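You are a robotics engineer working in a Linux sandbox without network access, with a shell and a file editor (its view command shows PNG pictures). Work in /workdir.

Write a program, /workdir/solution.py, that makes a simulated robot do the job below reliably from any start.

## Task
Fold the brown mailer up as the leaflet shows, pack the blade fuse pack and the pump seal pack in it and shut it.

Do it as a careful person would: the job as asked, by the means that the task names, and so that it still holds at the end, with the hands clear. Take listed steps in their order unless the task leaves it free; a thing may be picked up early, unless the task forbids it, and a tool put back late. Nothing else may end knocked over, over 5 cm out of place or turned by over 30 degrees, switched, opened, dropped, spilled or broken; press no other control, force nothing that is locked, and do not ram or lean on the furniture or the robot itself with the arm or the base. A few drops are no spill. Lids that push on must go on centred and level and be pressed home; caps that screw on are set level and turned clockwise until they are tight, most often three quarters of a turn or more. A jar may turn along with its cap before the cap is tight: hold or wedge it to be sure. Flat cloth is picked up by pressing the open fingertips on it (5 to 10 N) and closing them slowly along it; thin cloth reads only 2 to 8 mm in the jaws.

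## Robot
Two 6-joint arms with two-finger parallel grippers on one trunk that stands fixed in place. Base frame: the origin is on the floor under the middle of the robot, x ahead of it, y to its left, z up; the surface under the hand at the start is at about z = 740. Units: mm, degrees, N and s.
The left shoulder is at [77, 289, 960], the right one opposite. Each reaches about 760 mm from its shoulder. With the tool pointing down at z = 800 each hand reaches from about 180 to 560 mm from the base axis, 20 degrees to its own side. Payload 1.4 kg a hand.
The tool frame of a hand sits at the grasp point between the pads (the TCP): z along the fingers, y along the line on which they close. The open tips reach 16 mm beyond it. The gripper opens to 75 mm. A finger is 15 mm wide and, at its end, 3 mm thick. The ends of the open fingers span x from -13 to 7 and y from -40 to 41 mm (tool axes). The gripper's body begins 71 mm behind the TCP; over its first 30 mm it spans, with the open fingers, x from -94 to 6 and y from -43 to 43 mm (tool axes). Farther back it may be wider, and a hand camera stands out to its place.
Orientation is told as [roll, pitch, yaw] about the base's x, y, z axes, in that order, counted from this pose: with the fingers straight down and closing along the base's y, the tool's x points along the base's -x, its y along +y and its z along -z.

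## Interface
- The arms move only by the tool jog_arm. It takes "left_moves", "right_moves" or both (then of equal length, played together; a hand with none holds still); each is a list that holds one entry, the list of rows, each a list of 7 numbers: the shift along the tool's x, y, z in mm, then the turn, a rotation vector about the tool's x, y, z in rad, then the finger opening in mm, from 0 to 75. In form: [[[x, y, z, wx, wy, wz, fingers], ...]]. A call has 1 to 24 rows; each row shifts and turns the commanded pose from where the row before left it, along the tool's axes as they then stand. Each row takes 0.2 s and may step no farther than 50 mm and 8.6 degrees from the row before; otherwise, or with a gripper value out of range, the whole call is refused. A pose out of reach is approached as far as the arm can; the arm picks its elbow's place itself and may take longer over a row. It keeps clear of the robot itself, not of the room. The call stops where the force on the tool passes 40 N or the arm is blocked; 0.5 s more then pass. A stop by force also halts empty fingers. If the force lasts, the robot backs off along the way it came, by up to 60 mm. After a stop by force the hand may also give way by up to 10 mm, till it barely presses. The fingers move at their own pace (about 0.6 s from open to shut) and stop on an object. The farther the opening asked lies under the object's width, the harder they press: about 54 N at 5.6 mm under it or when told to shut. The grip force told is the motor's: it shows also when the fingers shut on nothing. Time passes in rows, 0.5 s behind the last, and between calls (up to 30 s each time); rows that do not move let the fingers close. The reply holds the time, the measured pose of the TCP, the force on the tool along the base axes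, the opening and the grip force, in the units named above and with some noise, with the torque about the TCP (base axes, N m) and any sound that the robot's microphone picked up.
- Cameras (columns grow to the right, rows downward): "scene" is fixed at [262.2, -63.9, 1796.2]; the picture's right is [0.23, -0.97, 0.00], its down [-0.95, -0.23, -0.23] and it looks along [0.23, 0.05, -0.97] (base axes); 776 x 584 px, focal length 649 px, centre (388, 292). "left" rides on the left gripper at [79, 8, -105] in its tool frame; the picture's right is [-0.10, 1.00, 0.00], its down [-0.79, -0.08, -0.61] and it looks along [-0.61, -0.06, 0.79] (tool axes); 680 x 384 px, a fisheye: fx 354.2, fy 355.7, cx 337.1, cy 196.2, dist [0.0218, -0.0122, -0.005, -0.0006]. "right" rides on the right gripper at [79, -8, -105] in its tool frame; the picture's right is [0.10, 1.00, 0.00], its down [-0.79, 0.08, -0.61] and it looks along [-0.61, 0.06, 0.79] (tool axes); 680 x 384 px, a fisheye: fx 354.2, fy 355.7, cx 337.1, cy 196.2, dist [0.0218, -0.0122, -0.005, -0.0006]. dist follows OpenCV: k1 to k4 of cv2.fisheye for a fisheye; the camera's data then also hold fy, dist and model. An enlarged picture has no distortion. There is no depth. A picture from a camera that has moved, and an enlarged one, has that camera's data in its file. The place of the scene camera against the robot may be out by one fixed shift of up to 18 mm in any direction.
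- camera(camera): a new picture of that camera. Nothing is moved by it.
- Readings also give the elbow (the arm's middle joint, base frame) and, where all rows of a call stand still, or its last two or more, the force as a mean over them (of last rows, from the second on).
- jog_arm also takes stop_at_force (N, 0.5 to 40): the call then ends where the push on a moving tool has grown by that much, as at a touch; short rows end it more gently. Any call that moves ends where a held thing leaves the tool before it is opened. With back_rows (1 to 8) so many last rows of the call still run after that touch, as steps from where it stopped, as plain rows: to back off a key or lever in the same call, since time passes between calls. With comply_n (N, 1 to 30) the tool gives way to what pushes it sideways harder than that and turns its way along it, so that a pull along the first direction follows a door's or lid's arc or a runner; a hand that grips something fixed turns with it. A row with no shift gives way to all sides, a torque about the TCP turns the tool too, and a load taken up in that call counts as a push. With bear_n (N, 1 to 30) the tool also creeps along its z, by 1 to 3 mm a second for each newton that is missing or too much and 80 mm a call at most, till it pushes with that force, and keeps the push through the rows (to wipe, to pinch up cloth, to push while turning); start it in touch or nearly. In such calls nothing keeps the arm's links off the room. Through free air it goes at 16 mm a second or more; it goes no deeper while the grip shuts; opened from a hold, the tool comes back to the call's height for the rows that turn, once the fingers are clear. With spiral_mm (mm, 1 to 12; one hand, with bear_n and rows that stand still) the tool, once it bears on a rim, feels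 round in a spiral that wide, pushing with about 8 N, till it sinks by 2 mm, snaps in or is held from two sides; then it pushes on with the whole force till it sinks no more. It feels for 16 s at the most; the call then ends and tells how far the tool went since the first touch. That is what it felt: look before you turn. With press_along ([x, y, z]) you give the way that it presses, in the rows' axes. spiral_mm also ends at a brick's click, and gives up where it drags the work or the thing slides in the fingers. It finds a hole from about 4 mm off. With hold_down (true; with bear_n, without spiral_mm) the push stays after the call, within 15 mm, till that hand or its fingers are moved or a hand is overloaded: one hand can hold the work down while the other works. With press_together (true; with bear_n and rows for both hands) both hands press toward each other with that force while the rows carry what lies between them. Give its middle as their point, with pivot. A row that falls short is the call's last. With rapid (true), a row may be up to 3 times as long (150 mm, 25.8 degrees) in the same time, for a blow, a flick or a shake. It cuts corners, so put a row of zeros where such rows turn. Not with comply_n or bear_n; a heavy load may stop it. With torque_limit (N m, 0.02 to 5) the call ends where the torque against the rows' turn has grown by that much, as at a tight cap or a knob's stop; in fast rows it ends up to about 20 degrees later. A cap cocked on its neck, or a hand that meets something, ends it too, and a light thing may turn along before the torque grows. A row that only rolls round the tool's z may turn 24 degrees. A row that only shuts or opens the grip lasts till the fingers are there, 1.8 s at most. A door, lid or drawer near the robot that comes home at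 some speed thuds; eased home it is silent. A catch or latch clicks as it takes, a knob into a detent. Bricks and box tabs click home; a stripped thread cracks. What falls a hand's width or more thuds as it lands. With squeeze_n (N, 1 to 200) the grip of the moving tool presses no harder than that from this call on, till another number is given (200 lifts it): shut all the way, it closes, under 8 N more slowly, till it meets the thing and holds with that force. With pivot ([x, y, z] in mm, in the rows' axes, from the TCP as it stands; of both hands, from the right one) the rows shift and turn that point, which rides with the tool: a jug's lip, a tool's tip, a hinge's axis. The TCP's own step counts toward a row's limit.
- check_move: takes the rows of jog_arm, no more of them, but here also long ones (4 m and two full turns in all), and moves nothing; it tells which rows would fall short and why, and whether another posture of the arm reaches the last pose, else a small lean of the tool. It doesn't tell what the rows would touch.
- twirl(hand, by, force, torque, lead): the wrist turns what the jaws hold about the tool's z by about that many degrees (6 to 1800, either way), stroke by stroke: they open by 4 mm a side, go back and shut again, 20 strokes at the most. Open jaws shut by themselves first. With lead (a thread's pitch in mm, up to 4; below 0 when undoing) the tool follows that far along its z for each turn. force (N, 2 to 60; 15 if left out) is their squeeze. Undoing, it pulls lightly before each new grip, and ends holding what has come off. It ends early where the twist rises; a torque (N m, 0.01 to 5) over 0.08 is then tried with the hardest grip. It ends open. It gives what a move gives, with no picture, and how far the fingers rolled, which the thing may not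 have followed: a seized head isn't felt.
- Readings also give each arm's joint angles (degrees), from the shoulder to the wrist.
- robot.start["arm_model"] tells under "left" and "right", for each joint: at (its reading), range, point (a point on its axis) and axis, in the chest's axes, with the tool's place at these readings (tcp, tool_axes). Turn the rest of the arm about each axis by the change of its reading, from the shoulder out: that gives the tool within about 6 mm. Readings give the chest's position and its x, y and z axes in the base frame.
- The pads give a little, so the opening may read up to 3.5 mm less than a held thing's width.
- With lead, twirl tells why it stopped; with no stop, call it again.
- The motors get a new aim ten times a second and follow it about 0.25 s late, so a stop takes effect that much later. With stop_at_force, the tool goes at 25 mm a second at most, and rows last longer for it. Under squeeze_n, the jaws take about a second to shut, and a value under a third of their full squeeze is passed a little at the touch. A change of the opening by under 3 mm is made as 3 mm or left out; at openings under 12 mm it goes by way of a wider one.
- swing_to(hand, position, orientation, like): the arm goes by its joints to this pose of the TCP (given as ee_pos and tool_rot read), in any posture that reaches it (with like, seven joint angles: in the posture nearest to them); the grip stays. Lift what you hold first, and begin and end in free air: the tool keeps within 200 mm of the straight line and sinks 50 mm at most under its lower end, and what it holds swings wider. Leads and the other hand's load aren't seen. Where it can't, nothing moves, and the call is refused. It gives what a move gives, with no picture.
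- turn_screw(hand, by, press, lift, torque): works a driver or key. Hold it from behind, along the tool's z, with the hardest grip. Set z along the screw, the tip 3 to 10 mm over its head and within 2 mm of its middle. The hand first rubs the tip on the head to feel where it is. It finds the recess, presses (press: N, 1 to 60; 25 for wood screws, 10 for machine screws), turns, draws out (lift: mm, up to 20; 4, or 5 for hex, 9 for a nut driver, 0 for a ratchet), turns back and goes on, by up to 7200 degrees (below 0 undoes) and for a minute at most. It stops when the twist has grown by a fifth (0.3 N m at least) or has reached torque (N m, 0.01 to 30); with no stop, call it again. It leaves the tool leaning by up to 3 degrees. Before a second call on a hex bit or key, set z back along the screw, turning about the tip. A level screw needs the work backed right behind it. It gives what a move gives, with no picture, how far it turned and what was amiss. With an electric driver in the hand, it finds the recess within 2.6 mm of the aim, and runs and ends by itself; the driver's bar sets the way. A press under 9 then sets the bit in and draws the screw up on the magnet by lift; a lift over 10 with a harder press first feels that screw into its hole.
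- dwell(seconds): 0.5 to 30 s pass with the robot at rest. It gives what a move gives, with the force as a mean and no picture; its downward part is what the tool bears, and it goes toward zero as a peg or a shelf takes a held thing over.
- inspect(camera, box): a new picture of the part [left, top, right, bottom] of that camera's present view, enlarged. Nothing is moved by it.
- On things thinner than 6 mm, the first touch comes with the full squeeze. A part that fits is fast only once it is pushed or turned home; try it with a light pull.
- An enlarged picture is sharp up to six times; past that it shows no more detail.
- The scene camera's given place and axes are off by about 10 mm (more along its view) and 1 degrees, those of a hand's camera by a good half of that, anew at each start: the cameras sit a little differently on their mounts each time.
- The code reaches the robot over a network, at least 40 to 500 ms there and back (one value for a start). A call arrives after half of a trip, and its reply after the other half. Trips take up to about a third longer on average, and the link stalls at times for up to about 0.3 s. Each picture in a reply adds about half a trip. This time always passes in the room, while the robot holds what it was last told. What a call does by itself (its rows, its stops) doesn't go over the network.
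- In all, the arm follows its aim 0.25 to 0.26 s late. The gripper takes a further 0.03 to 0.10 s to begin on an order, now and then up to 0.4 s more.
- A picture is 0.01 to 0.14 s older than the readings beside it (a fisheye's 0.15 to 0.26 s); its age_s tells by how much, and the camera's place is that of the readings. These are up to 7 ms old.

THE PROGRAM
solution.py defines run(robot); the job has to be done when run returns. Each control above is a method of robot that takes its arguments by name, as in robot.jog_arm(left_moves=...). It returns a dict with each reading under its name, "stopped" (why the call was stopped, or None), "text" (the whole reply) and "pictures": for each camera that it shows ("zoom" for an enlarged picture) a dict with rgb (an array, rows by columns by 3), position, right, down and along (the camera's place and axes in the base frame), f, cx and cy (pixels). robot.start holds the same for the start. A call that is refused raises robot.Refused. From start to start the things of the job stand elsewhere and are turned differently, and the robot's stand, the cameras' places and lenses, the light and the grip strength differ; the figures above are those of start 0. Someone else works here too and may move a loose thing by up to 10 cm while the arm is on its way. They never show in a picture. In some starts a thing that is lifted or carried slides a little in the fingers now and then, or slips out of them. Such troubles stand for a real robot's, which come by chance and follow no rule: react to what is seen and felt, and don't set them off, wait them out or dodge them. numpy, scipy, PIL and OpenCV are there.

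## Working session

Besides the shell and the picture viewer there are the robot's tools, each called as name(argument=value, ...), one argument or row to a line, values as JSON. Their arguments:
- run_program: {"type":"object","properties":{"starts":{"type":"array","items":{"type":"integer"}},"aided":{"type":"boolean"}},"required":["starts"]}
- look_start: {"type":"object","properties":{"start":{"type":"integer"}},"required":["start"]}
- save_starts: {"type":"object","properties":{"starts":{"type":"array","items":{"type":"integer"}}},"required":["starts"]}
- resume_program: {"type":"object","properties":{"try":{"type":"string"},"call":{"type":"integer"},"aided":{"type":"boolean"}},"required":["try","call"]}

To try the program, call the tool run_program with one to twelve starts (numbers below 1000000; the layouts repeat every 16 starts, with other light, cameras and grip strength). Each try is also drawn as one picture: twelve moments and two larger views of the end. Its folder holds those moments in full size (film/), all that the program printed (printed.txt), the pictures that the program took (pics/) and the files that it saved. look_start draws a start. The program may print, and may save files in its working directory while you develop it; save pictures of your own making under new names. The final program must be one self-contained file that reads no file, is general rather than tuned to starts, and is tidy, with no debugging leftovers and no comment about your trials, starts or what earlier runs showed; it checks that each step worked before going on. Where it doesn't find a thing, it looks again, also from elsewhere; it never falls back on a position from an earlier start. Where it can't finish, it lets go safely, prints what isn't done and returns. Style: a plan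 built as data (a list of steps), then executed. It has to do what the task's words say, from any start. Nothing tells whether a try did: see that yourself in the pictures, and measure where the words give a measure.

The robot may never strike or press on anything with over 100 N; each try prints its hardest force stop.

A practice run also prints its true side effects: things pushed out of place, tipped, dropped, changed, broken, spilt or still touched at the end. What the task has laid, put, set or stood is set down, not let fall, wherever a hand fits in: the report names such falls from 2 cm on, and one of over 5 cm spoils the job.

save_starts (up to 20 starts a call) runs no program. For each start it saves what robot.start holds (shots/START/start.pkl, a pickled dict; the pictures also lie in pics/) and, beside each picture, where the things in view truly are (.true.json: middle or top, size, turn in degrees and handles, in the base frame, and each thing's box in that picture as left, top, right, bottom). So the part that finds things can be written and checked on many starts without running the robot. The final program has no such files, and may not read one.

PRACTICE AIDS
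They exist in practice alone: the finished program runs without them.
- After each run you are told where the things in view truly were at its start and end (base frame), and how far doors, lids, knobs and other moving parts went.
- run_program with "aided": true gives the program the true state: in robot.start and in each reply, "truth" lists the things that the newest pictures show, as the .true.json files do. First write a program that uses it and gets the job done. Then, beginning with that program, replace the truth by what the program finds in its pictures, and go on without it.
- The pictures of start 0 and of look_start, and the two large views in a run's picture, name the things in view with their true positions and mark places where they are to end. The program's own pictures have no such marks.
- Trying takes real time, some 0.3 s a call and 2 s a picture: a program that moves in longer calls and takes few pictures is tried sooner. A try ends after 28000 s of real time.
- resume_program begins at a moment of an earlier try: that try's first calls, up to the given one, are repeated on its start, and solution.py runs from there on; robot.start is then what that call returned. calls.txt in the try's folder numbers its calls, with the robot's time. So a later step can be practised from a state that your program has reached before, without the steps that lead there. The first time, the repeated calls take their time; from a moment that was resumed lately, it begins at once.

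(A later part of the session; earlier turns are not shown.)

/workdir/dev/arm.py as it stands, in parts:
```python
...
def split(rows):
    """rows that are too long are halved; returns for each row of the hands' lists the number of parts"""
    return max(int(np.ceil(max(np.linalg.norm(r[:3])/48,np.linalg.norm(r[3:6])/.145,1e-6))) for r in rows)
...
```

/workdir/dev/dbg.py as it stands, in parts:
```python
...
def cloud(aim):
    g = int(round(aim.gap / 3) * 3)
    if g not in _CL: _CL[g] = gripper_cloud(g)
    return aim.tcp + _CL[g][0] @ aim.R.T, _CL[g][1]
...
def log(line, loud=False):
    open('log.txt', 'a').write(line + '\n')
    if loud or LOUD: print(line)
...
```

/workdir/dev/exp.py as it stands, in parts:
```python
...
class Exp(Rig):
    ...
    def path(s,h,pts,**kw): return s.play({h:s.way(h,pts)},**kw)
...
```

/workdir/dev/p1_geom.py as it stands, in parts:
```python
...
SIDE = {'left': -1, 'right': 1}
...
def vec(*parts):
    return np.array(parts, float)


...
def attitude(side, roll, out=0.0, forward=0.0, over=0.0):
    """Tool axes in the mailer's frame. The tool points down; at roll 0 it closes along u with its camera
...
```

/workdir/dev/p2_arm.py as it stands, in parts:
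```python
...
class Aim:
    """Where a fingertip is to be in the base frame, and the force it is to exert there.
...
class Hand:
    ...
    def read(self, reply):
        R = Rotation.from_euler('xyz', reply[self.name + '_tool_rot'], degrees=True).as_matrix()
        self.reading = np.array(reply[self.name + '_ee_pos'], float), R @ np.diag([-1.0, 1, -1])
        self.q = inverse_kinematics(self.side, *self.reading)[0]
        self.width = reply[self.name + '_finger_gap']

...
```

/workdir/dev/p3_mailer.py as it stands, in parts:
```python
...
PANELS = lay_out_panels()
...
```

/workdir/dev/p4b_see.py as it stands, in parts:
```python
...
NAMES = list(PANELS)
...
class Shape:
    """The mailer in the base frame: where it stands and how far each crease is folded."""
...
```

```bash
cd /workdir; cat > dev/tm.py <<'E'
import sys,os,re,glob
for r in sys.argv[1:]:
    L=open(r+'/log.txt').read().split('\n'); st=[(int(m[1]),int(m[3]),int(m[4]),m[2]) for l in L for m in [re.match(r'(\d+) (.*) call (\d+) t=(\d+)',l)] if m]
    calls=open(r+'/calls.txt').read().split('\n')
    for a,b in zip(st,st[1:]):
        dt=os.path.getmtime(f'{r}/ck_{b[0]:02d}.pkl')-os.path.getmtime(f'{r}/ck_{a[0]:02d}.pkl')
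        cs=[c for c in calls if c.split() and c.split()[0].rstrip(':').isdigit() and a[1]<int(c.split()[0].rstrip(':'))<=b[1]]
        pics=sum('camera' in c or 'inspect' in c for c in cs)
        print(f'{a[0]:2d} {a[3][:26]:26} real {dt:4.0f} sim {b[2]-a[2]:4d} calls {b[1]-a[1]:3d} pics {pics:2d}  ratio {dt/max(1,b[2]-a[2]):.1f}')
E
python3 dev/tm.py runs/072_start3 runs/071_start12 runs/070_start12 runs/062_start12; head -30 runs/072_start3/calls.txt; uptime
```

```text
 0 find the blank             real   99 sim   78 calls  43 pics 24  ratio 1.3
 1 clear the blade fuse pack  real    1 sim    0 calls   1 pics  1  ratio 1.5
 2 clear the pump seal pack a real    1 sim    0 calls   1 pics  1  ratio 1.3
 3 slide the blank to the mid real  101 sim   62 calls  31 pics  9  ratio 1.6
 4 calibrate the arms there   real   99 sim   84 calls  42 pics 23  ratio 1.2
 5 square the blank           real    0 sim    0 calls   0 pics  0  ratio 0.0
 6 lift the front and back wa real  171 sim   96 calls  40 pics  5  ratio 1.8
 7 fold the back wall up      real   83 sim   47 calls  11 pics  4  ratio 1.8
 8 fold the front wall up     real   69 sim   38 calls   7 pics  2  ratio 1.8
 9 fold the right back ear in real   98 sim   49 calls  18 pics  3  ratio 2.0
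10 fold the right front ear i real   85 sim   47 calls  17 pics  2  ratio 1.8
11 straighten the back wall   real   28 sim   16 calls   9 pics  2  ratio 1.7
12 straighten the front wall  real   22 sim   12 calls   8 pics  2  ratio 1.8
13 fold the left back ear in  real  107 sim   60 calls  26 pics  7  ratio 1.8
14 fold the left front ear in real   79 sim   45 calls  17 pics  2  ratio 1.8
15 straighten the back wall   real   30 sim   17 calls  10 pics  2  ratio 1.8
16 straighten the front wall  real   20 sim   12 calls   8 pics  2  ratio 1.7
17 lift the right side        real  151 sim   55 calls  30 pics  7  ratio 2.7
18 roll the right side wall i real  138 sim   55 calls  33 pics  3  ratio 2.5
19 lock the right side wall   real   20 sim   15 calls   7 pics  3  ratio 1.4
18 roll the right side wall i real  159 sim   64 calls  45 pics  8  ratio 2.5
19 lock the right side wall   real   19 sim   13 calls   7 pics  3  ratio 1.4
20 lift the left side         real  138 sim   46 calls  25 pics  4  ratio 3.0
21 roll the left side wall in real  135 sim   53 calls  35 pics  3  ratio 2.5
22 lock the left side wall    real   18 sim   13 calls   7 pics  3  ratio 1.4
23 pack the blade fuse pack   real   56 sim   38 calls  30 pics 13  ratio 1.5
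24 pack the pump seal pack    real   60 sim   42 calls  30 pics 13  ratio 1.4
25 crease the left wing       real  105 sim   31 calls  15 pics  4  ratio 3.4
26 fold the left wing         real  125 sim   38 calls  14 pics  2  ratio 3.3
27 crease the right wing      real  123 sim   37 calls  22 pics  7  ratio 3.3
28 fold the right wing        real  127 sim   37 calls  14 pics  2  ratio 3.4
29 crease the tuck flap       real  108 sim   29 calls  10 pics  2  ratio 3.7
18 roll the right side wall i real  127 sim   62 calls  44 pics  8  ratio 2.0
19 lock the right side wall   real   15 sim   13 calls   7 pics  3  ratio 1.1
20 lift the left side         real  204 sim   83 calls  45 pics  6  ratio 2.5
21 roll the left side wall in real  114 sim   51 calls  34 pics  3  ratio 2.2
22 lock the left side wall    real   16 sim   13 calls   7 pics  3  ratio 1.2
23 pack the blade fuse pack   real   54 sim   38 calls  30 pics 13  ratio 1.4
 0 find the blank             real   77 sim   71 calls  44 pics 25  ratio 1.1
 1 clear the blade fuse pack  real   23 sim   27 calls  17 pics  4  ratio 0.9
 2 clear the pump seal pack a real    1 sim    0 calls   1 pics  1  ratio 0.9
 3 slide the blank to the mid real   95 sim   63 calls  45 pics 12  ratio 1.5
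 4 calibrate the arms there   real   77 sim   73 calls  42 pics 23  ratio 1.1
 5 square the blank           real    0 sim    0 calls   0 pics  0  ratio 0.0
 6 lift the front and back wa real  137 sim   88 calls  40 pics  5  ratio 1.6
 7 fold the back wall up      real   59 sim   44 calls  11 pics  4  ratio 1.3
 8 fold the front wall up     real   49 sim   36 calls   7 pics  2  ratio 1.4
 9 fold the right back ear in real   70 sim   46 calls  17 pics  2  ratio 1.5
10 fold the right front ear i real   63 sim   42 calls  17 pics  2  ratio 1.5
11 straighten the back wall   real   21 sim   15 calls  10 pics  2  ratio 1.4
12 straighten the front wall  real   16 sim   10 calls   8 pics  2  ratio 1.6
13 fold the left back ear in  real   85 sim   55 calls  26 pics  7  ratio 1.5
14 fold the left front ear in real   58 sim   42 calls  17 pics  2  ratio 1.4
15 straighten the back wall   real   20 sim   14 calls   9 pics  2  ratio 1.4
16 straighten the front wall  real   15 sim   10 calls   8 pics  2  ratio 1.5
17 lift the right side        real   67 sim   48 calls  29 pics  7  ratio 1.4
1 2.3 s jog_arm
2 2.6 s camera
3 3.1 s camera
4 3.5 s camera
5 4.5 s inspect
6 8.2 s jog_arm
7 8.5 s camera
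8 12.6 s jog_arm
9 12.9 s camera
10 16.6 s jog_arm
11 16.8 s camera
12 21.5 s jog_arm
13 21.8 s camera
14 24.4 s jog_arm
15 24.6 s camera
16 28.1 s jog_arm
17 28.4 s camera
18 33.8 s jog_arm
19 34.1 s camera
20 40.0 s jog_arm
21 41.4 s jog_arm
22 45.0 s jog_arm
23 45.3 s camera
24 49.1 s jog_arm
25 49.4 s camera
26 52.8 s jog_arm
27 53.1 s camera
28 57.8 s jog_arm
29 58.0 s camera
30 60.7 s jog_arm
 02:08:32 up 16:25,  0 users,  load average: 0.06, 0.04, 0.00
```

```bash
cd /workdir; cut -c1-190 runs/071_start12/log.txt | grep -v '!!' | awk '/^25 /,0'
```

```text
25 crease the left wing call 527 t=954
      .528 hold r[53 -58 46] e[1 -2 -3] p[0 0 0] g36 |  | 385 -9 -87
      .530 hold r[52 -59 45] e[-0 -1 -1] p[0  0 -19] g3 |  | 384 -9 -87
   #532 388,-10,-88 d4,-1,-1 q0.86/222 tR=90(84) iR=90(96)
      .533 crease_wing l[125 51 130] e[1 -0 -1] p[-0 0 0] g44 |  | 384 -9 -87
      .535 crease_wing l[80 18 130] e[3 3 -1] p[-0 0 0] g2 | wL=103 lid=1 | 383 -9 -87
      .537 crease_wing l[102 17 131] e[2 2 -0] p[-0 0 0] g2 | wL=71 | 383 -9 -87 tilt1
      .539 crease_wing l[188 -4 171] e[3 6 -4] p[-0 0 0] g36 | wL=58 lid=5 | 383 -9 -87
      .540 see l[195 -32 134] e[-0 -2 -1] p[-0 0 0] g36 |  | 383 -8 -87
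   #542 387,-10,-88 d4,-2,-1 q0.85/192 wL=57 tR=90(84) iR=90(96)
26 fold the left wing call 542 t=985
      .543 fold_wing l[141 20 121] e[2 -1 -4] p[-0 0 0] g75 |  | 383 -8 -87
      .544 fold_wing l[108 18 122] e[-0 -2 0] p[-0.4 -0.3 0 ] g75 | wL=67 | 383 -8 -87
      .545 fold_wing l[98 12 123] e[-2 -3 1] p[-1.7 -0.4 -0 ] g75 | wL=84 | 383 -8 -87
      .546 fold_wing l[89 13 124] e[-3 -1 2] p[-2.4 0.2 -0.1] g68 | wL=97 | 383 -8 -87
      .547 fold_wing l[81 16 124] e[-1 2 2] p[-2.3 1 -0.2] g56 | wL=110 | 383 -8 -87
      .548 fold_wing l[72 17 122] e[-0 0 0] p[-2  1 -0.4] g46 | wL=122 | 383 -8 -87
      .549 fold_wing l[63 24 121] e[-0 2 -1] p[-1.5 1.2 -0.4] g36 | wL=135 lid=3 | 383 -8 -87
      .550 fold_wing l[60 31 121] e[2 4 -1] p[-0.8 1 -0.3] g28 | wL=145 | 383 -8 -87
      .551 fold_wing l[58 55 121] e[1 2 -1] p[-0.7 -0  0 ] g17 | wL=158 lid=4 | 383 -8 -87
      .553 fold_wing l[155 23 144] e[1 8 2] p[-0 0 0] g62 | wL=94 | 384 -8 -87
      .554 see l[194 -31 137] e[-1 -1 2] p[-0 0 0] g62 |  | 384 -8 -87
   #556 387,-10,-88 d3,-2,-1 q0.84/181 wL=94 tR=90(84) iR=90(96)
27 crease the right wing call 556 t=1023
      .557 let_go r[52 -56 45] e[0 1 0] p[0 0 0] g3 |  | 383 -8 -87
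      .559 let_go r[173 -60 133] e[3 10 3] p[0 0 0] g36 |  | 383 -9 -87
      .560 see r[195 -32 134] e[0 -2 -1] p[0 0 0] g36 |  | 383 -9 -87
   #563 387,-9,-88 d4,-0,-1 q0.90/329 tR=90(84) iR=90(96)
      .564 hold l[53 -58 46] e[1 -2 -3] p[-0 0 0] g36 |  | 383 -9 -87
      .566 hold l[55 -59 42] e[2 -2 -4] p[-0  0 -19] g3 |  | 383 -9 -87
   #568 387,-9,-88 d4,-0,-1 q0.91/194 tR=90(84) iR=90(96)
      .569 crease_wing r[125 52 130] e[1 0 -1] p[0 0 0] g44 |  | 383 -9 -87
      .571 crease_wing r[79 18 131] e[1 2 -0] p[0 0 0] g2 | lid=2 wR=103 | 383 -9 -87
      .573 crease_wing r[101 18 130] e[2 1 -1] p[0 0 0] g2 | wR=71 | 383 -9 -87 tilt1
      .575 crease_wing r[189 -4 172] e[4 6 -3] p[0 0 0] g36 | lid=5 wR=58 | 383 -9 -87
      .576 see r[194 -32 133] e[-1 -2 -2] p[0 0 0] g36 |  | 383 -9 -87
   #578 387,-9,-88 d4,-0,-1 q0.95/174 wR=63(58) tR=90(84) iR=90(96)
28 fold the right wing call 578 t=1060
      .579 fold_wing r[135 19 122] e[-0 -1 -3] p[0 0 0] g75 |  | 383 -9 -87
      .580 fold_wing r[106 19 121] e[0 -1 -1] p[-0.4 -0.2 0 ] g75 | wR=70 | 383 -9 -87
      .581 fold_wing r[98 15 121] e[-2 -2 -1] p[-1.7 -0.5 0.1] g75 | wR=81 | 383 -9 -87
      .582 fold_wing r[89 14 123] e[-3 -1 1] p[-2.5 0  0.2] g68 | wR=95 | 383 -9 -87
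      .583 fold_wing r[79 17 124] e[-2 2 2] p[-2.4 0.8 0.1] g56 | wR=110 | 383 -9 -87
      .584 fold_wing r[71 16 122] e[-1 -1 0] p[-2  0.8 -0.1] g46 | wR=120 | 383 -9 -87
      .585 fold_wing r[65 25 123] e[1 2 1] p[-1.3 1.1 -0.1] g36 | lid=3 wR=133 | 383 -9 -87
      .586 fold_wing r[60 31 122] e[2 3 0] p[-0.8 0.9 -0.2] g28 | wR=143 | 383 -9 -87
      .587 fold_wing r[58 56 122] e[1 2 -0] p[-0.7 -0  0 ] g17 | wR=157 | 383 -9 -87
      .589 fold_wing r[158 20 140] e[4 5 -2] p[0 0 0] g62 | lid=4 wR=94 | 383 -9 -87
      .590 see r[194 -33 138] e[-1 -3 3] p[0 0 0] g62 |  | 383 -9 -87
   #592 387,-9,-88 d4,-0,-1 q0.93/185 wR=95 tR=90(84) iR=90(96)
29 crease the tuck flap call 592 t=1097
      .593 crease_tuck r[51 50 214] e[-1 1 -2] p[0 0 0] g50 |  | 383 -9 -87
      .595 crease_tuck r[54 12 181] e[2 0 -2] p[0 0 0] g2 | lid=7 tk=74 | 384 -8 -87
      .597 crease_tuck r[55 17 198] e[3 1 -0] p[0 0 0] g2 | F=91 lid=5 tk=51 | 384 -8 -87 tilt1
      .599 crease_tuck r[174 -36 228] e[4 9 -2] p[0 0 0] g36 | tk=42 | 384 -8 -87
      .600 see r[197 -32 132] e[2 -2 -3] p[0 0 0] g36 |  | 384 -8 -87
   #602 389,-9,-87 d5,-1,-0 q0.96/181 tk=44 wL=100(94) tR=90(84) iR=90(96)
30 fold the tuck flap call 602 t=1126
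      .603 fold_tuck r[53 20 210] e[1 -1 -4] p[0 0 0] g36 |  | 384 -8 -87
      .604 fold_tuck r[52 11 193] e[0 -2 -8] p[0  0.4 -1.8] g36 | lid=9 tk=56 | 384 -8 -87
      .605 fold_tuck r[52 -10 179] e[0 -2 -7] p[-0  1.3 -3.7] g36 | lid=16 tk=62 | 384 -8 -87
      .606 fold_tuck r[52 -11 178] e[-0 1 2] p[-0  1.3 -2.6] g36 | B=91 | 384 -8 -87
      .607 fold_tuck r[51 -9 177] e[-1 3 11] p[-0  1.1 -2.6] g36 | tk=64 | 384 -8 -87
      .608 fold_tuck r[51  1 174] e[-1 6 17] p[0  1.1 -3.6] g36 | lid=11 tk=78 | 384 -8 -87
      .609 fold_tuck r[51  7 153] e[-1 -0 -1] p[0.2 1.1 -4.9] g36 | tk=118 | 384 -8 -87
      .610 fold_tuck r[51 22 149] e[-1 0 -1] p[0.3 1.6 -4.5] g36 | lid=7 tk=135 | 384 -8 -87
      .611 fold_tuck r[51 37 149] e[-1 1 2] p[0.4 1.9 -4.2] g36 | lid=2 tk=144 | 384 -8 -87
      .612 fold_tuck r[52 50 140] e[0 1 -1] p[0.5 2.1 -4.1] g36 | B=87 lid=-2 tk=159 | 384 -8 -87
      .613 fold_tuck r[56 45 129] e[4 -4 -13] p[0.4 2 -4 ] g36 |  | 384 -8 -87
      .615 fold_tuck r[175 -36 222] e[5 9 2] p[0 0 0] g44 | B=89 lid=3 tk=68 wR=90 | 385 -8 -87
      .616 see r[196 -32 133] e[1 -2 -2] p[0 0 0] g44 |  | 385 -8 -87
   #618 389,-9,-87 d4,-1,-0 q0.94/196 lid=2 tk=71 wL=102(94) wR=88(90) tR=90(84) iR=90(96)
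      .619 fold_tuck r[52 13 191] e[-0 -0 -3] p[0 0 0] g36 |  | 385 -8 -87
      .620 fold_tuck r[53  5 174] e[1 -3 -9] p[-0  0.3 -1.3] g36 | lid=6 tk=87 | 385 -8 -87
      .621 fold_tuck r[56 -16 150] e[4 -5 -16] p[-0.1 1.1 -3 ] g36 | tk=98 | 385 -8 -87
      .622 fold_tuck r[55 -7 147] e[3 -1 -10] p[-0.4 1.7 -1.8] g36 | tk=83 | 385 -8 -87
      .623 fold_tuck r[53  8 147] e[1 1 -7] p[-0.4 2.1 -1.6] g36 |  | 385 -8 -87
      .624 fold_tuck r[54 24 143] e[2 2 -7] p[-0.4 2.4 -1.3] g36 |  | 385 -8 -87
      .625 fold_tuck r[53 39 141] e[1 3 -5] p[-0.4 2.6 -1 ] g36 | lid=4 tk=80 | 385 -8 -87
      .626 fold_tuck r[52 52 142] e[0 3 1] p[-0.4 2.6 -0.8] g36 | lid=2 tk=77 | 385 -8 -87
      .627 fold_tuck r[53 49 136] e[1 -0 -5] p[-0.5 2.4 -0.8] g36 | lid=3 | 385 -8 -87
      .629 fold_tuck r[175 -35 222] e[5 10 2] p[0 0 0] g44 | tk=68 | 385 -8 -87
      .630 see r[196 -33 133] e[1 -3 -2] p[0 0 0] g44 |  | 385 -8 -87
   #632 388,-9,-87 d3,-1,-0 q0.91/190 tk=72 wL=101(94) tR=90(84) iR=90(96)
      .633 fold_tuck r[53 13 188] e[1 -0 -6] p[0 0 0] g36 | lid=0 | 385 -8 -87
      .634 fold_tuck r[54  6 166] e[2 -3 -16] p[0  0.3 -1.3] g36 | lid=4 | 385 -8 -87
      .635 fold_tuck r[55 -16 148] e[3 -4 -18] p[-0.2 1.1 -2.3] g36 |  | 385 -8 -87
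      .636 fold_tuck r[52 -8 147] e[0 -2 -10] p[-0.3 1.5 -1.8] g36 |  | 385 -8 -87
      .637 fold_tuck r[53  8 147] e[1 -0 -8] p[-0.3 2 -1.6] g36 |  | 385 -8 -87
      .638 fold_tuck r[54 22 144] e[2 0 -7] p[-0.3 2.4 -1.3] g36 |  | 385 -8 -87
      .639 fold_tuck r[53 38 143] e[1 2 -4] p[-0.3 2.6 -1 ] g36 |  | 385 -8 -87
      .640 fold_tuck r[51 52 142] e[-1 3 1] p[-0.4 2.7 -0.8] g36 | lid=2 | 385 -8 -87
      .641 fold_tuck r[52 51 143] e[0 2 2] p[-0.3 2.4 -0.8] g36 |  | 385 -8 -87
      .643 fold_tuck r[175 -35 221] e[5 10 1] p[0 0 0] g44 | tk=66 | 385 -9 -87
      .644 see r[196 -32 133] e[1 -2 -2] p[0 0 0] g44 |  | 385 -9 -87
   #646 389,-9,-87 d4,-0,-0 q0.94/194 tk=69 wL=102(94) tR=90(84) iR=90(96)
FAILED 30 fold the tuck flap call 646: could not fold the tuck flap | ['lid=2 tk=71 wL=102(94) wR=88(90) tR=90(84) iR=90(96)', 'tk=72 wL=101(94) tR=90(84) iR=90(96)', 'tk=69 wL=102(94) tR=90
```

```bash
cd /workdir; grep -v '^      \.\|!!' runs/072_start3/log.txt | cut -c1-170 | awk '/^0 /,/^18 /'; cut -c1-190 runs/072_start3/log.txt | awk '/^18 /,0' | head -75
```

```text
0 find the blank call 0 t=0
   cal [7, 7] 0.59
   #40 466,-23,-118 d-1,1,0 q0.89/597
1 clear the blade fuse pack away call 43 t=78
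2 clear the pump seal pack away call 44 t=78
3 slide the blank to the middle call 45 t=78
   #56 378,-1,-115 d-1,-1,-0 q0.81/614
   #66 372,6,-100 d-0,0,0 q0.75/569
   #76 369,2,-93 d0,-0,0 q0.76/569
4 calibrate the arms there call 76 t=140
   cal [8, 8] 0.59
   #118 366,3,-93 d-3,1,0 q0.92/540
5 square the blank call 118 t=224
6 lift the front and back walls call 118 t=224
   #123 368,3,-93 d-1,1,0 q0.82/344
   #158 364,4,-93 d-2,1,0 q0.80/509 F=64 B=47
7 fold the back wall up call 158 t=320
   #162 365,2,-93 d-2,1,-0 q0.87/336
   #169 365,2,-93 d-1,1,-0 q0.89/242 B=85
8 fold the front wall up call 169 t=367
   #176 365,3,-93 d-1,2,-0 q0.92/256 F=86 lid=5
9 fold the right back ear in call 176 t=405
   #194 365,2,-93 d-2,1,-0 q0.84/268 B=72 eBR=92(94)
10 fold the right front ear in call 194 t=454
   #211 365,2,-93 d-1,1,-0 q0.83/280 F=78 eFR=87 wR=5(1)
11 straighten the back wall call 211 t=501
   #220 365,2,-93 d-1,1,-0 q0.89/250 B=83 eBL=-4(-1)
12 straighten the front wall call 220 t=517
   #228 365,2,-93 d-1,1,0 q0.86/226 F=86
13 fold the left back ear in call 228 t=529
   #233 364,2,-93 d-2,1,0 q0.86/374 eBR=98(94)
   #237 367,5,-92 d-1,-0,1 q0.86/259 eBR=101(94)
   #254 366,4,-92 d-2,-1,1 q0.93/299 B=72 eBL=86 eBR=103(94)
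14 fold the left front ear in call 254 t=589
   #271 367,4,-92 d-1,-1,1 q0.93/305 F=77 eFL=87(93) eBR=105(94)
15 straighten the back wall call 271 t=634
   #281 367,4,-92 d-1,-1,1 q0.96/282 B=81 eBR=104(94) wR=1
16 straighten the front wall call 281 t=651
   #289 366,4,-93 d-2,-1,0 q0.91/263 F=86 eBR=106(94)
17 lift the right side call 289 t=663
   #294 366,4,-93 d-2,0,0 q0.79/379 eBR=104(94)
   #299 364,5,-92 d-2,1,1 q0.79/261 F=91 eFL=94 eBL=101(88)
   #319 365,6,-92 d-2,1,1 q0.81/270 eFL=98(93) eBL=102(88) eBR=97 oR=23
18 roll the right side wall in call 319 t=718
18 roll the right side wall in call 319 t=718
      .321 raise_side r[169 -22 86] e[-0 0 0] p[-0.4 -0  0.3] g75 | iR=4 tR=5 oR=49 | 367 5 -93
      .322 raise_side r[149 -24 100] e[-1 -2 2] p[-0.7 0  0.4] g75 | oR=61 | 367 5 -93
      .323 raise_side r[124 -25 110] e[-1 -3 2] p[-0.7 0.2 0 ] g75 | oR=75 | 367 5 -93
      .324 raise_side r[101 -21 114] e[-1 1 3] p[-0.6 0.5 -0.3] g75 | oR=87 eFR=89 | 367 5 -93
      .325 roll_side r[79 -23 117] e[-4 -1 9] p[-2.1 -0 -0.6] g75 | iR=12 tR=13 oR=90 | 367 5 -93
      .326 roll_side r[65 -23 110] e[-5 -1 8] p[-1.5 0.1 -2 ] g75 | iR=13 tR=28 | 367 5 -93
      .327 roll_side r[55 -24 94] e[-3 -2 1] p[-0.6 0.2 -3.2] g75 | tR=48 | 367 5 -93
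      .328 roll_side r[51 -24 76] e[3 -2 -4] p[0.4 0.3 -3.7] g75 | tR=72 | 367 5 -93
      .329 roll_side r[50 -24 60] e[8 -2 -4] p[0.4 0.5 -3.5] g75 | iR=23 tR=81 eBR=97 | 367 5 -93
      .330 roll_side r[43 -23 52] e[1 -1 0] p[-0.3 0.7 -3.1] g63 | iR=29 | 367 5 -93
      .331 roll_side r[46 -23 42] e[-3 -1 2] p[-0.4 0.8 -2.9] g54 | iR=39 tR=84 eBR=95 | 367 5 -93
      .332 roll_side r[56 -22 34] e[-1 -0 3] p[-0.2 0.8 -2.7] g43 | iR=52 tR=85 | 367 5 -93
      .333 roll_side r[56 -23 34] e[0 -1 1] p[0 0 -2] g43 | eBR=92 | 367 5 -93
      .334 let_go l[54 -57 47] e[1 1 1] p[-0 0 0] g3 | oR=89 eBR=90 | 366 6 -93
      .336 let_go l[172 -57 134] e[2 13 4] p[-0 0 0] g36 | tR=87 F=86 | 365 6 -93
      .337 roll_side r[69 -25 23] e[-6 -3 0] p[0 0 -2] g38 | iR=74 tR=90 | 365 10 -93
      .338 roll_side r[105 -26 37] e[-7 -1 -1] p[0 0 -2] g25 | iR=105 tR=69 oR=90 eFR=92 | 368 8 -94
      .341 roll_side r[89 -27 33] e[-5 -1 -1] p[1 0 -7] g20 | iR=110 eFR=90 | 371 14 -96
      .342 roll_side r[86 -28 33] e[-9 -3 -1] p[2 0 -7] g22 | iR=108 tR=72 | 371 16 -97
      .343 roll_side r[82 -28 33] e[-14 -3 -0] p[2.6 0 -7 ] g23 | tR=74 | 373 20 -98
      .344 roll_side r[83 -29 33] e[-14 -4  1] p[2.8 0 -7 ] g27 | iR=105 tR=76 | 372 20 -98
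      .345 roll_side r[83 -30 34] e[-14 -5  3] p[3 -0 -7] g29 |  | 372 20 -98
  >>#346 stopped in row 1 (right hand): the force on the tool passed its limit at 40 N (the readings are from after the stop); the commanded pose is now the measured one
      .348 roll_side r[80 -30 126] e[-5 2 17] p[0 0 0] g66 | iR=103 | 369 21 -99
      .349 see l[196 -32 129] e[1 -2 -6] p[-0 0 0] g36 r[188 -31 142] e[-7 -1 7] p[0 0 0] g66 |  | 369 21 -99
   #352 368,21,-99 d-1,-0,-0 q0.87/376 F=86 eFL=98(93) eBL=102(88) eBR=96(90) oR=89 tR=85(77) iR=93(103)
19 lock the right side wall call 352 t=773
      .353 lock_side r[82 -7 84] e[-12 -2 15] p[0 0 0] g44 |  | 369 21 -99
  >>#354 heard: click, click
      .354 lock_side r[78 -22 66] e[-4 -15 -15] p[0  0 -26] g44 | iR=97 tR=83 F=87 B=87 | 369 21 -99
      .355 release r[64 -19 146] e[-14  3 20] p[0 0 0] g44 |  | 367 21 -100
      .356 see l[197 -31 130] e[2 -1 -5] p[-0 0 0] g36 r[190 -29 144] e[-5 1 9] p[0 0 0] g44 |  | 367 21 -100
   #359 365,20,-100 d-2,-1,0 q0.90/348 B=87 eFL=92 eBL=100(88) eBR=90 oR=90 tR=90(82) iR=90(97)
20 lift the left side call 359 t=788
      .360 hold r[41 -58 63] e[-11 -2 14] p[0 0 0] g36 |  | 367 21 -100
      .362 hold r[40 -59 66] e[-1 -1 3] p[0  0 -19] g2 | F=89 | 364 18 -101 tilt1
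   #364 362,17,-101 d-2,-1,0 tilt1 q0.94/220 eBL=89 tR=90(82) iR=90(97)
      .365 let_go r[34 -59 76] e[-3 -3 10] p[0 0 0] g2 |  | 362 27 -101 tilt3
      .367 let_go r[159 -64 144] e[-11  6 14] p[0 0 0] g36 |  | 362 28 -101
      .368 see r[187 -32 142] e[-8 -2 7] p[0 0 0] g36 |  | 362 28 -101
   #371 360,28,-101 d-2,0,-0 q0.78/310 F=91 tR=90(82) iR=90(97)
      .372 hold r[41 -59 63] e[-11 -3 14] p[0 0 0] g36 |  | 362 28 -101
  >>#374 stopped in row 5 (right hand): the arm was blocked; the commanded pose is now the measured one
      .376 hold STOP r[46 -62 63] e[7 -4 -7] p[0 0 0] g2 |  | 356 24 -103
   #378 352,23,-103 d-4,-1,0 q0.84/206 eBL=85 tR=90(82) iR=90(97)
      .379 let_go r[42 -56 64] e[1 -0 1] p[0 0 0] g2 |  | 355 24 -102 tilt1
      .381 let_go r[167 -64 136] e[-3 6 6] p[0 0 0] g36 |  | 355 24 -102
      .382 see r[196 -32 134] e[1 -2 -1] p[0 0 0] g36 |  | 355 24 -102
   #385 352,24,-102 d-3,-0,-0 q0.81/315 tR=90(82) iR=90(97)
      .386 hold r[54 -58 46] e[2 -2 -3] p[0 0 0] g36 |  | 355 24 -102
      .388 hold r[55 -59 43] e[1 -1 -3] p[0  0 -19] g3 |  | 353 24 -103
   #390 350,23,-103 d-3,-1,0 q0.86/213 tR=90(82) iR=90(97)
FAILED 20 lift the left side call 390: the right hand gets no hold on the front wall | ['F=91 tR=90(82) iR=90(97)', 'eBL=85 tR=90(82) iR=90(97)', 'tR=90(82) iR=90(97)', 'tR=90(82) iR=90(97)'
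```

```bash
cd /workdir; cat > /tmp/t3.py <<'E'
import sys
src=''.join(open(f'/workdir/dev/{f}.py').read() for f in ('p1_geom','p2_arm','p3_mailer','p4_vision','p4b_see','p5_base','p6_steps','dbg'))
exec(src)
def clear(aim,ang,skip=()):
    sh=Shape(vec(0,0,0),0,ang); P,L=cloud(aim); out={}
    for j,name in enumerate(NAMES):
        if name in skip: continue
        Q=(P-sh.t[j])@sh.R[j]
        for i in np.flatnonzero(np.abs(Q[:,2]-1.35)<16):
            e=max(0,-cv2.pointPolygonTest(np.float32(PANELS[name][3]),(float(Q[i,0]),float(Q[i,1])),True)); d=np.hypot(e,Q[i,2]-1.35)-1.35
            if d<12 and d<out.get((name,L[i]),99): out[(name,str(L[i]))]=round(d)
    return out
if __name__=='__main__':
  A=dict.fromkeys(NAMES[1:],0.0); A.update({'front':86,'back':83,'lid':6,'right outer':90,'right top':75,'right inner':105,**{f'{s} {w} ear':90 for s in SIDE for w in ('front','back')}})
  for lean,u,z in ((22,89,30),(30,86,30),(38,83,32)):
    for gap in (24,45,66):
        print(lean,gap,clear(Aim((u,-27,z),attitude(1,0,-lean,21),gap),A,('right top','right inner','right outer','right front ear')))
E
python3 /tmp/t3.py; cut -c1-190 runs/071_start12/log.txt | grep -v '!!' | grep -A14 'let_go' | grep -v see | head -60 | grep 'roll_side\|lock\|>>'
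```

```text
22 24 {('front', 'finger'): 9, ('front', 'body'): 11}
22 45 {('front', 'finger'): 8, ('front', 'body'): 11}
22 66 {('front', 'finger'): 8, ('front', 'body'): 11}
30 24 {('front', 'finger'): 7, ('front', 'body'): 7}
30 45 {('front', 'finger'): 7, ('front', 'body'): 7}
30 66 {('floor', 'tip'): 8, ('front', 'finger'): 8, ('front', 'body'): 7}
38 24 {('front', 'finger'): 8, ('front', 'body'): 7}
38 45 {('front', 'finger'): 7, ('front', 'body'): 7}
38 66 {('floor', 'tip'): 6, ('front', 'finger'): 7, ('front', 'body'): 7}
      .376 roll_side r[69 -27 19] e[-6 -5 -4] p[0 0 -2] g41 | iR=86 eBR=91 | 366 -8 -89
  >>#377 stopped in row 5 (right hand): the held thing left the tool; the commanded pose is now the measured one
      .380 roll_side r[102 -23 39] e[-9 1 2] p[0 0 -2] g22 | tR=69 iR=107 | 372 -6 -89 tilt1
      .383 roll_side r[84 -20 32] e[-8 2 -3] p[1 0 -7] g19 | iR=111 | 376 4 -90
      .384 roll_side r[79 -20 32] e[-14  2 -2] p[2 0 -7] g21 |  | 378 9 -91
      .385 roll_side r[79 -21 32] e[-14  1 -2] p[2.6 0 -7 ] g24 | tR=71 iR=109 | 377 9 -92
      .386 roll_side r[79 -22 32] e[-15  0 -2] p[2.8 0 -7 ] g27 |  | 377 9 -92
      .387 roll_side r[80 -22 33] e[-15  0  0] p[3 -0 -7] g30 | tR=73 iR=107 | 377 9 -92
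      .389 roll_side r[84 -21 112] e[0 3 3] p[0 0 0] g66 | B=83 | 377 8 -92
19 lock the right side wall call 393 t=749
      .394 lock_side r[92 -6 75] e[-3 -1 6] p[0 0 0] g44 |  | 377 8 -92
  >>#395 heard: click, click
      .443 roll_side l[67 -24 22] e[-8 -2 -1] p[-0 0 -2] g40 | iL=60 | 375 2 -91
  >>#444 stopped in row 7 (left hand): the held thing left the tool; the commanded pose is now the measured one
      .447 roll_side l[102 -24 35] e[-10  1 -2] p[-0 0 -2] g23 | tL=69 iL=106 | 377 0 -90
      .450 roll_side l[87 -22 32] e[-4 2 0] p[1 -0 -7] g20 | tL=71 iL=109 | 380 -4 -89
      .451 roll_side l[85 -22 32] e[-8 1 1] p[2 -0 -7] g21 | tL=78 iL=102 | 382 -8 -88
  >>#452 heard: click, click
      .452 roll_side l[85 -22 31] e[-8 1 1] p[2.6 0 -7 ] g25 | tL=80 iL=100 | 382 -8 -88
      .453 roll_side l[83 -22 31] e[-11  1  1] p[2.8 -0 -7 ] g27 |  | 383 -10 -87
      .454 roll_side l[84 -22 32] e[-11  1  3] p[3 0 -7] g30 |  | 383 -10 -87
      .456 roll_side l[91 -24 110] e[4 0 2] p[-0 0 0] g66 | iL=98 | 383 -10 -87
22 lock the left side wall call 460 t=861
      .461 lock_side l[92 -6 71] e[-3 -1 2] p[-0 0 0] g44 |  | 383 -10 -87
```

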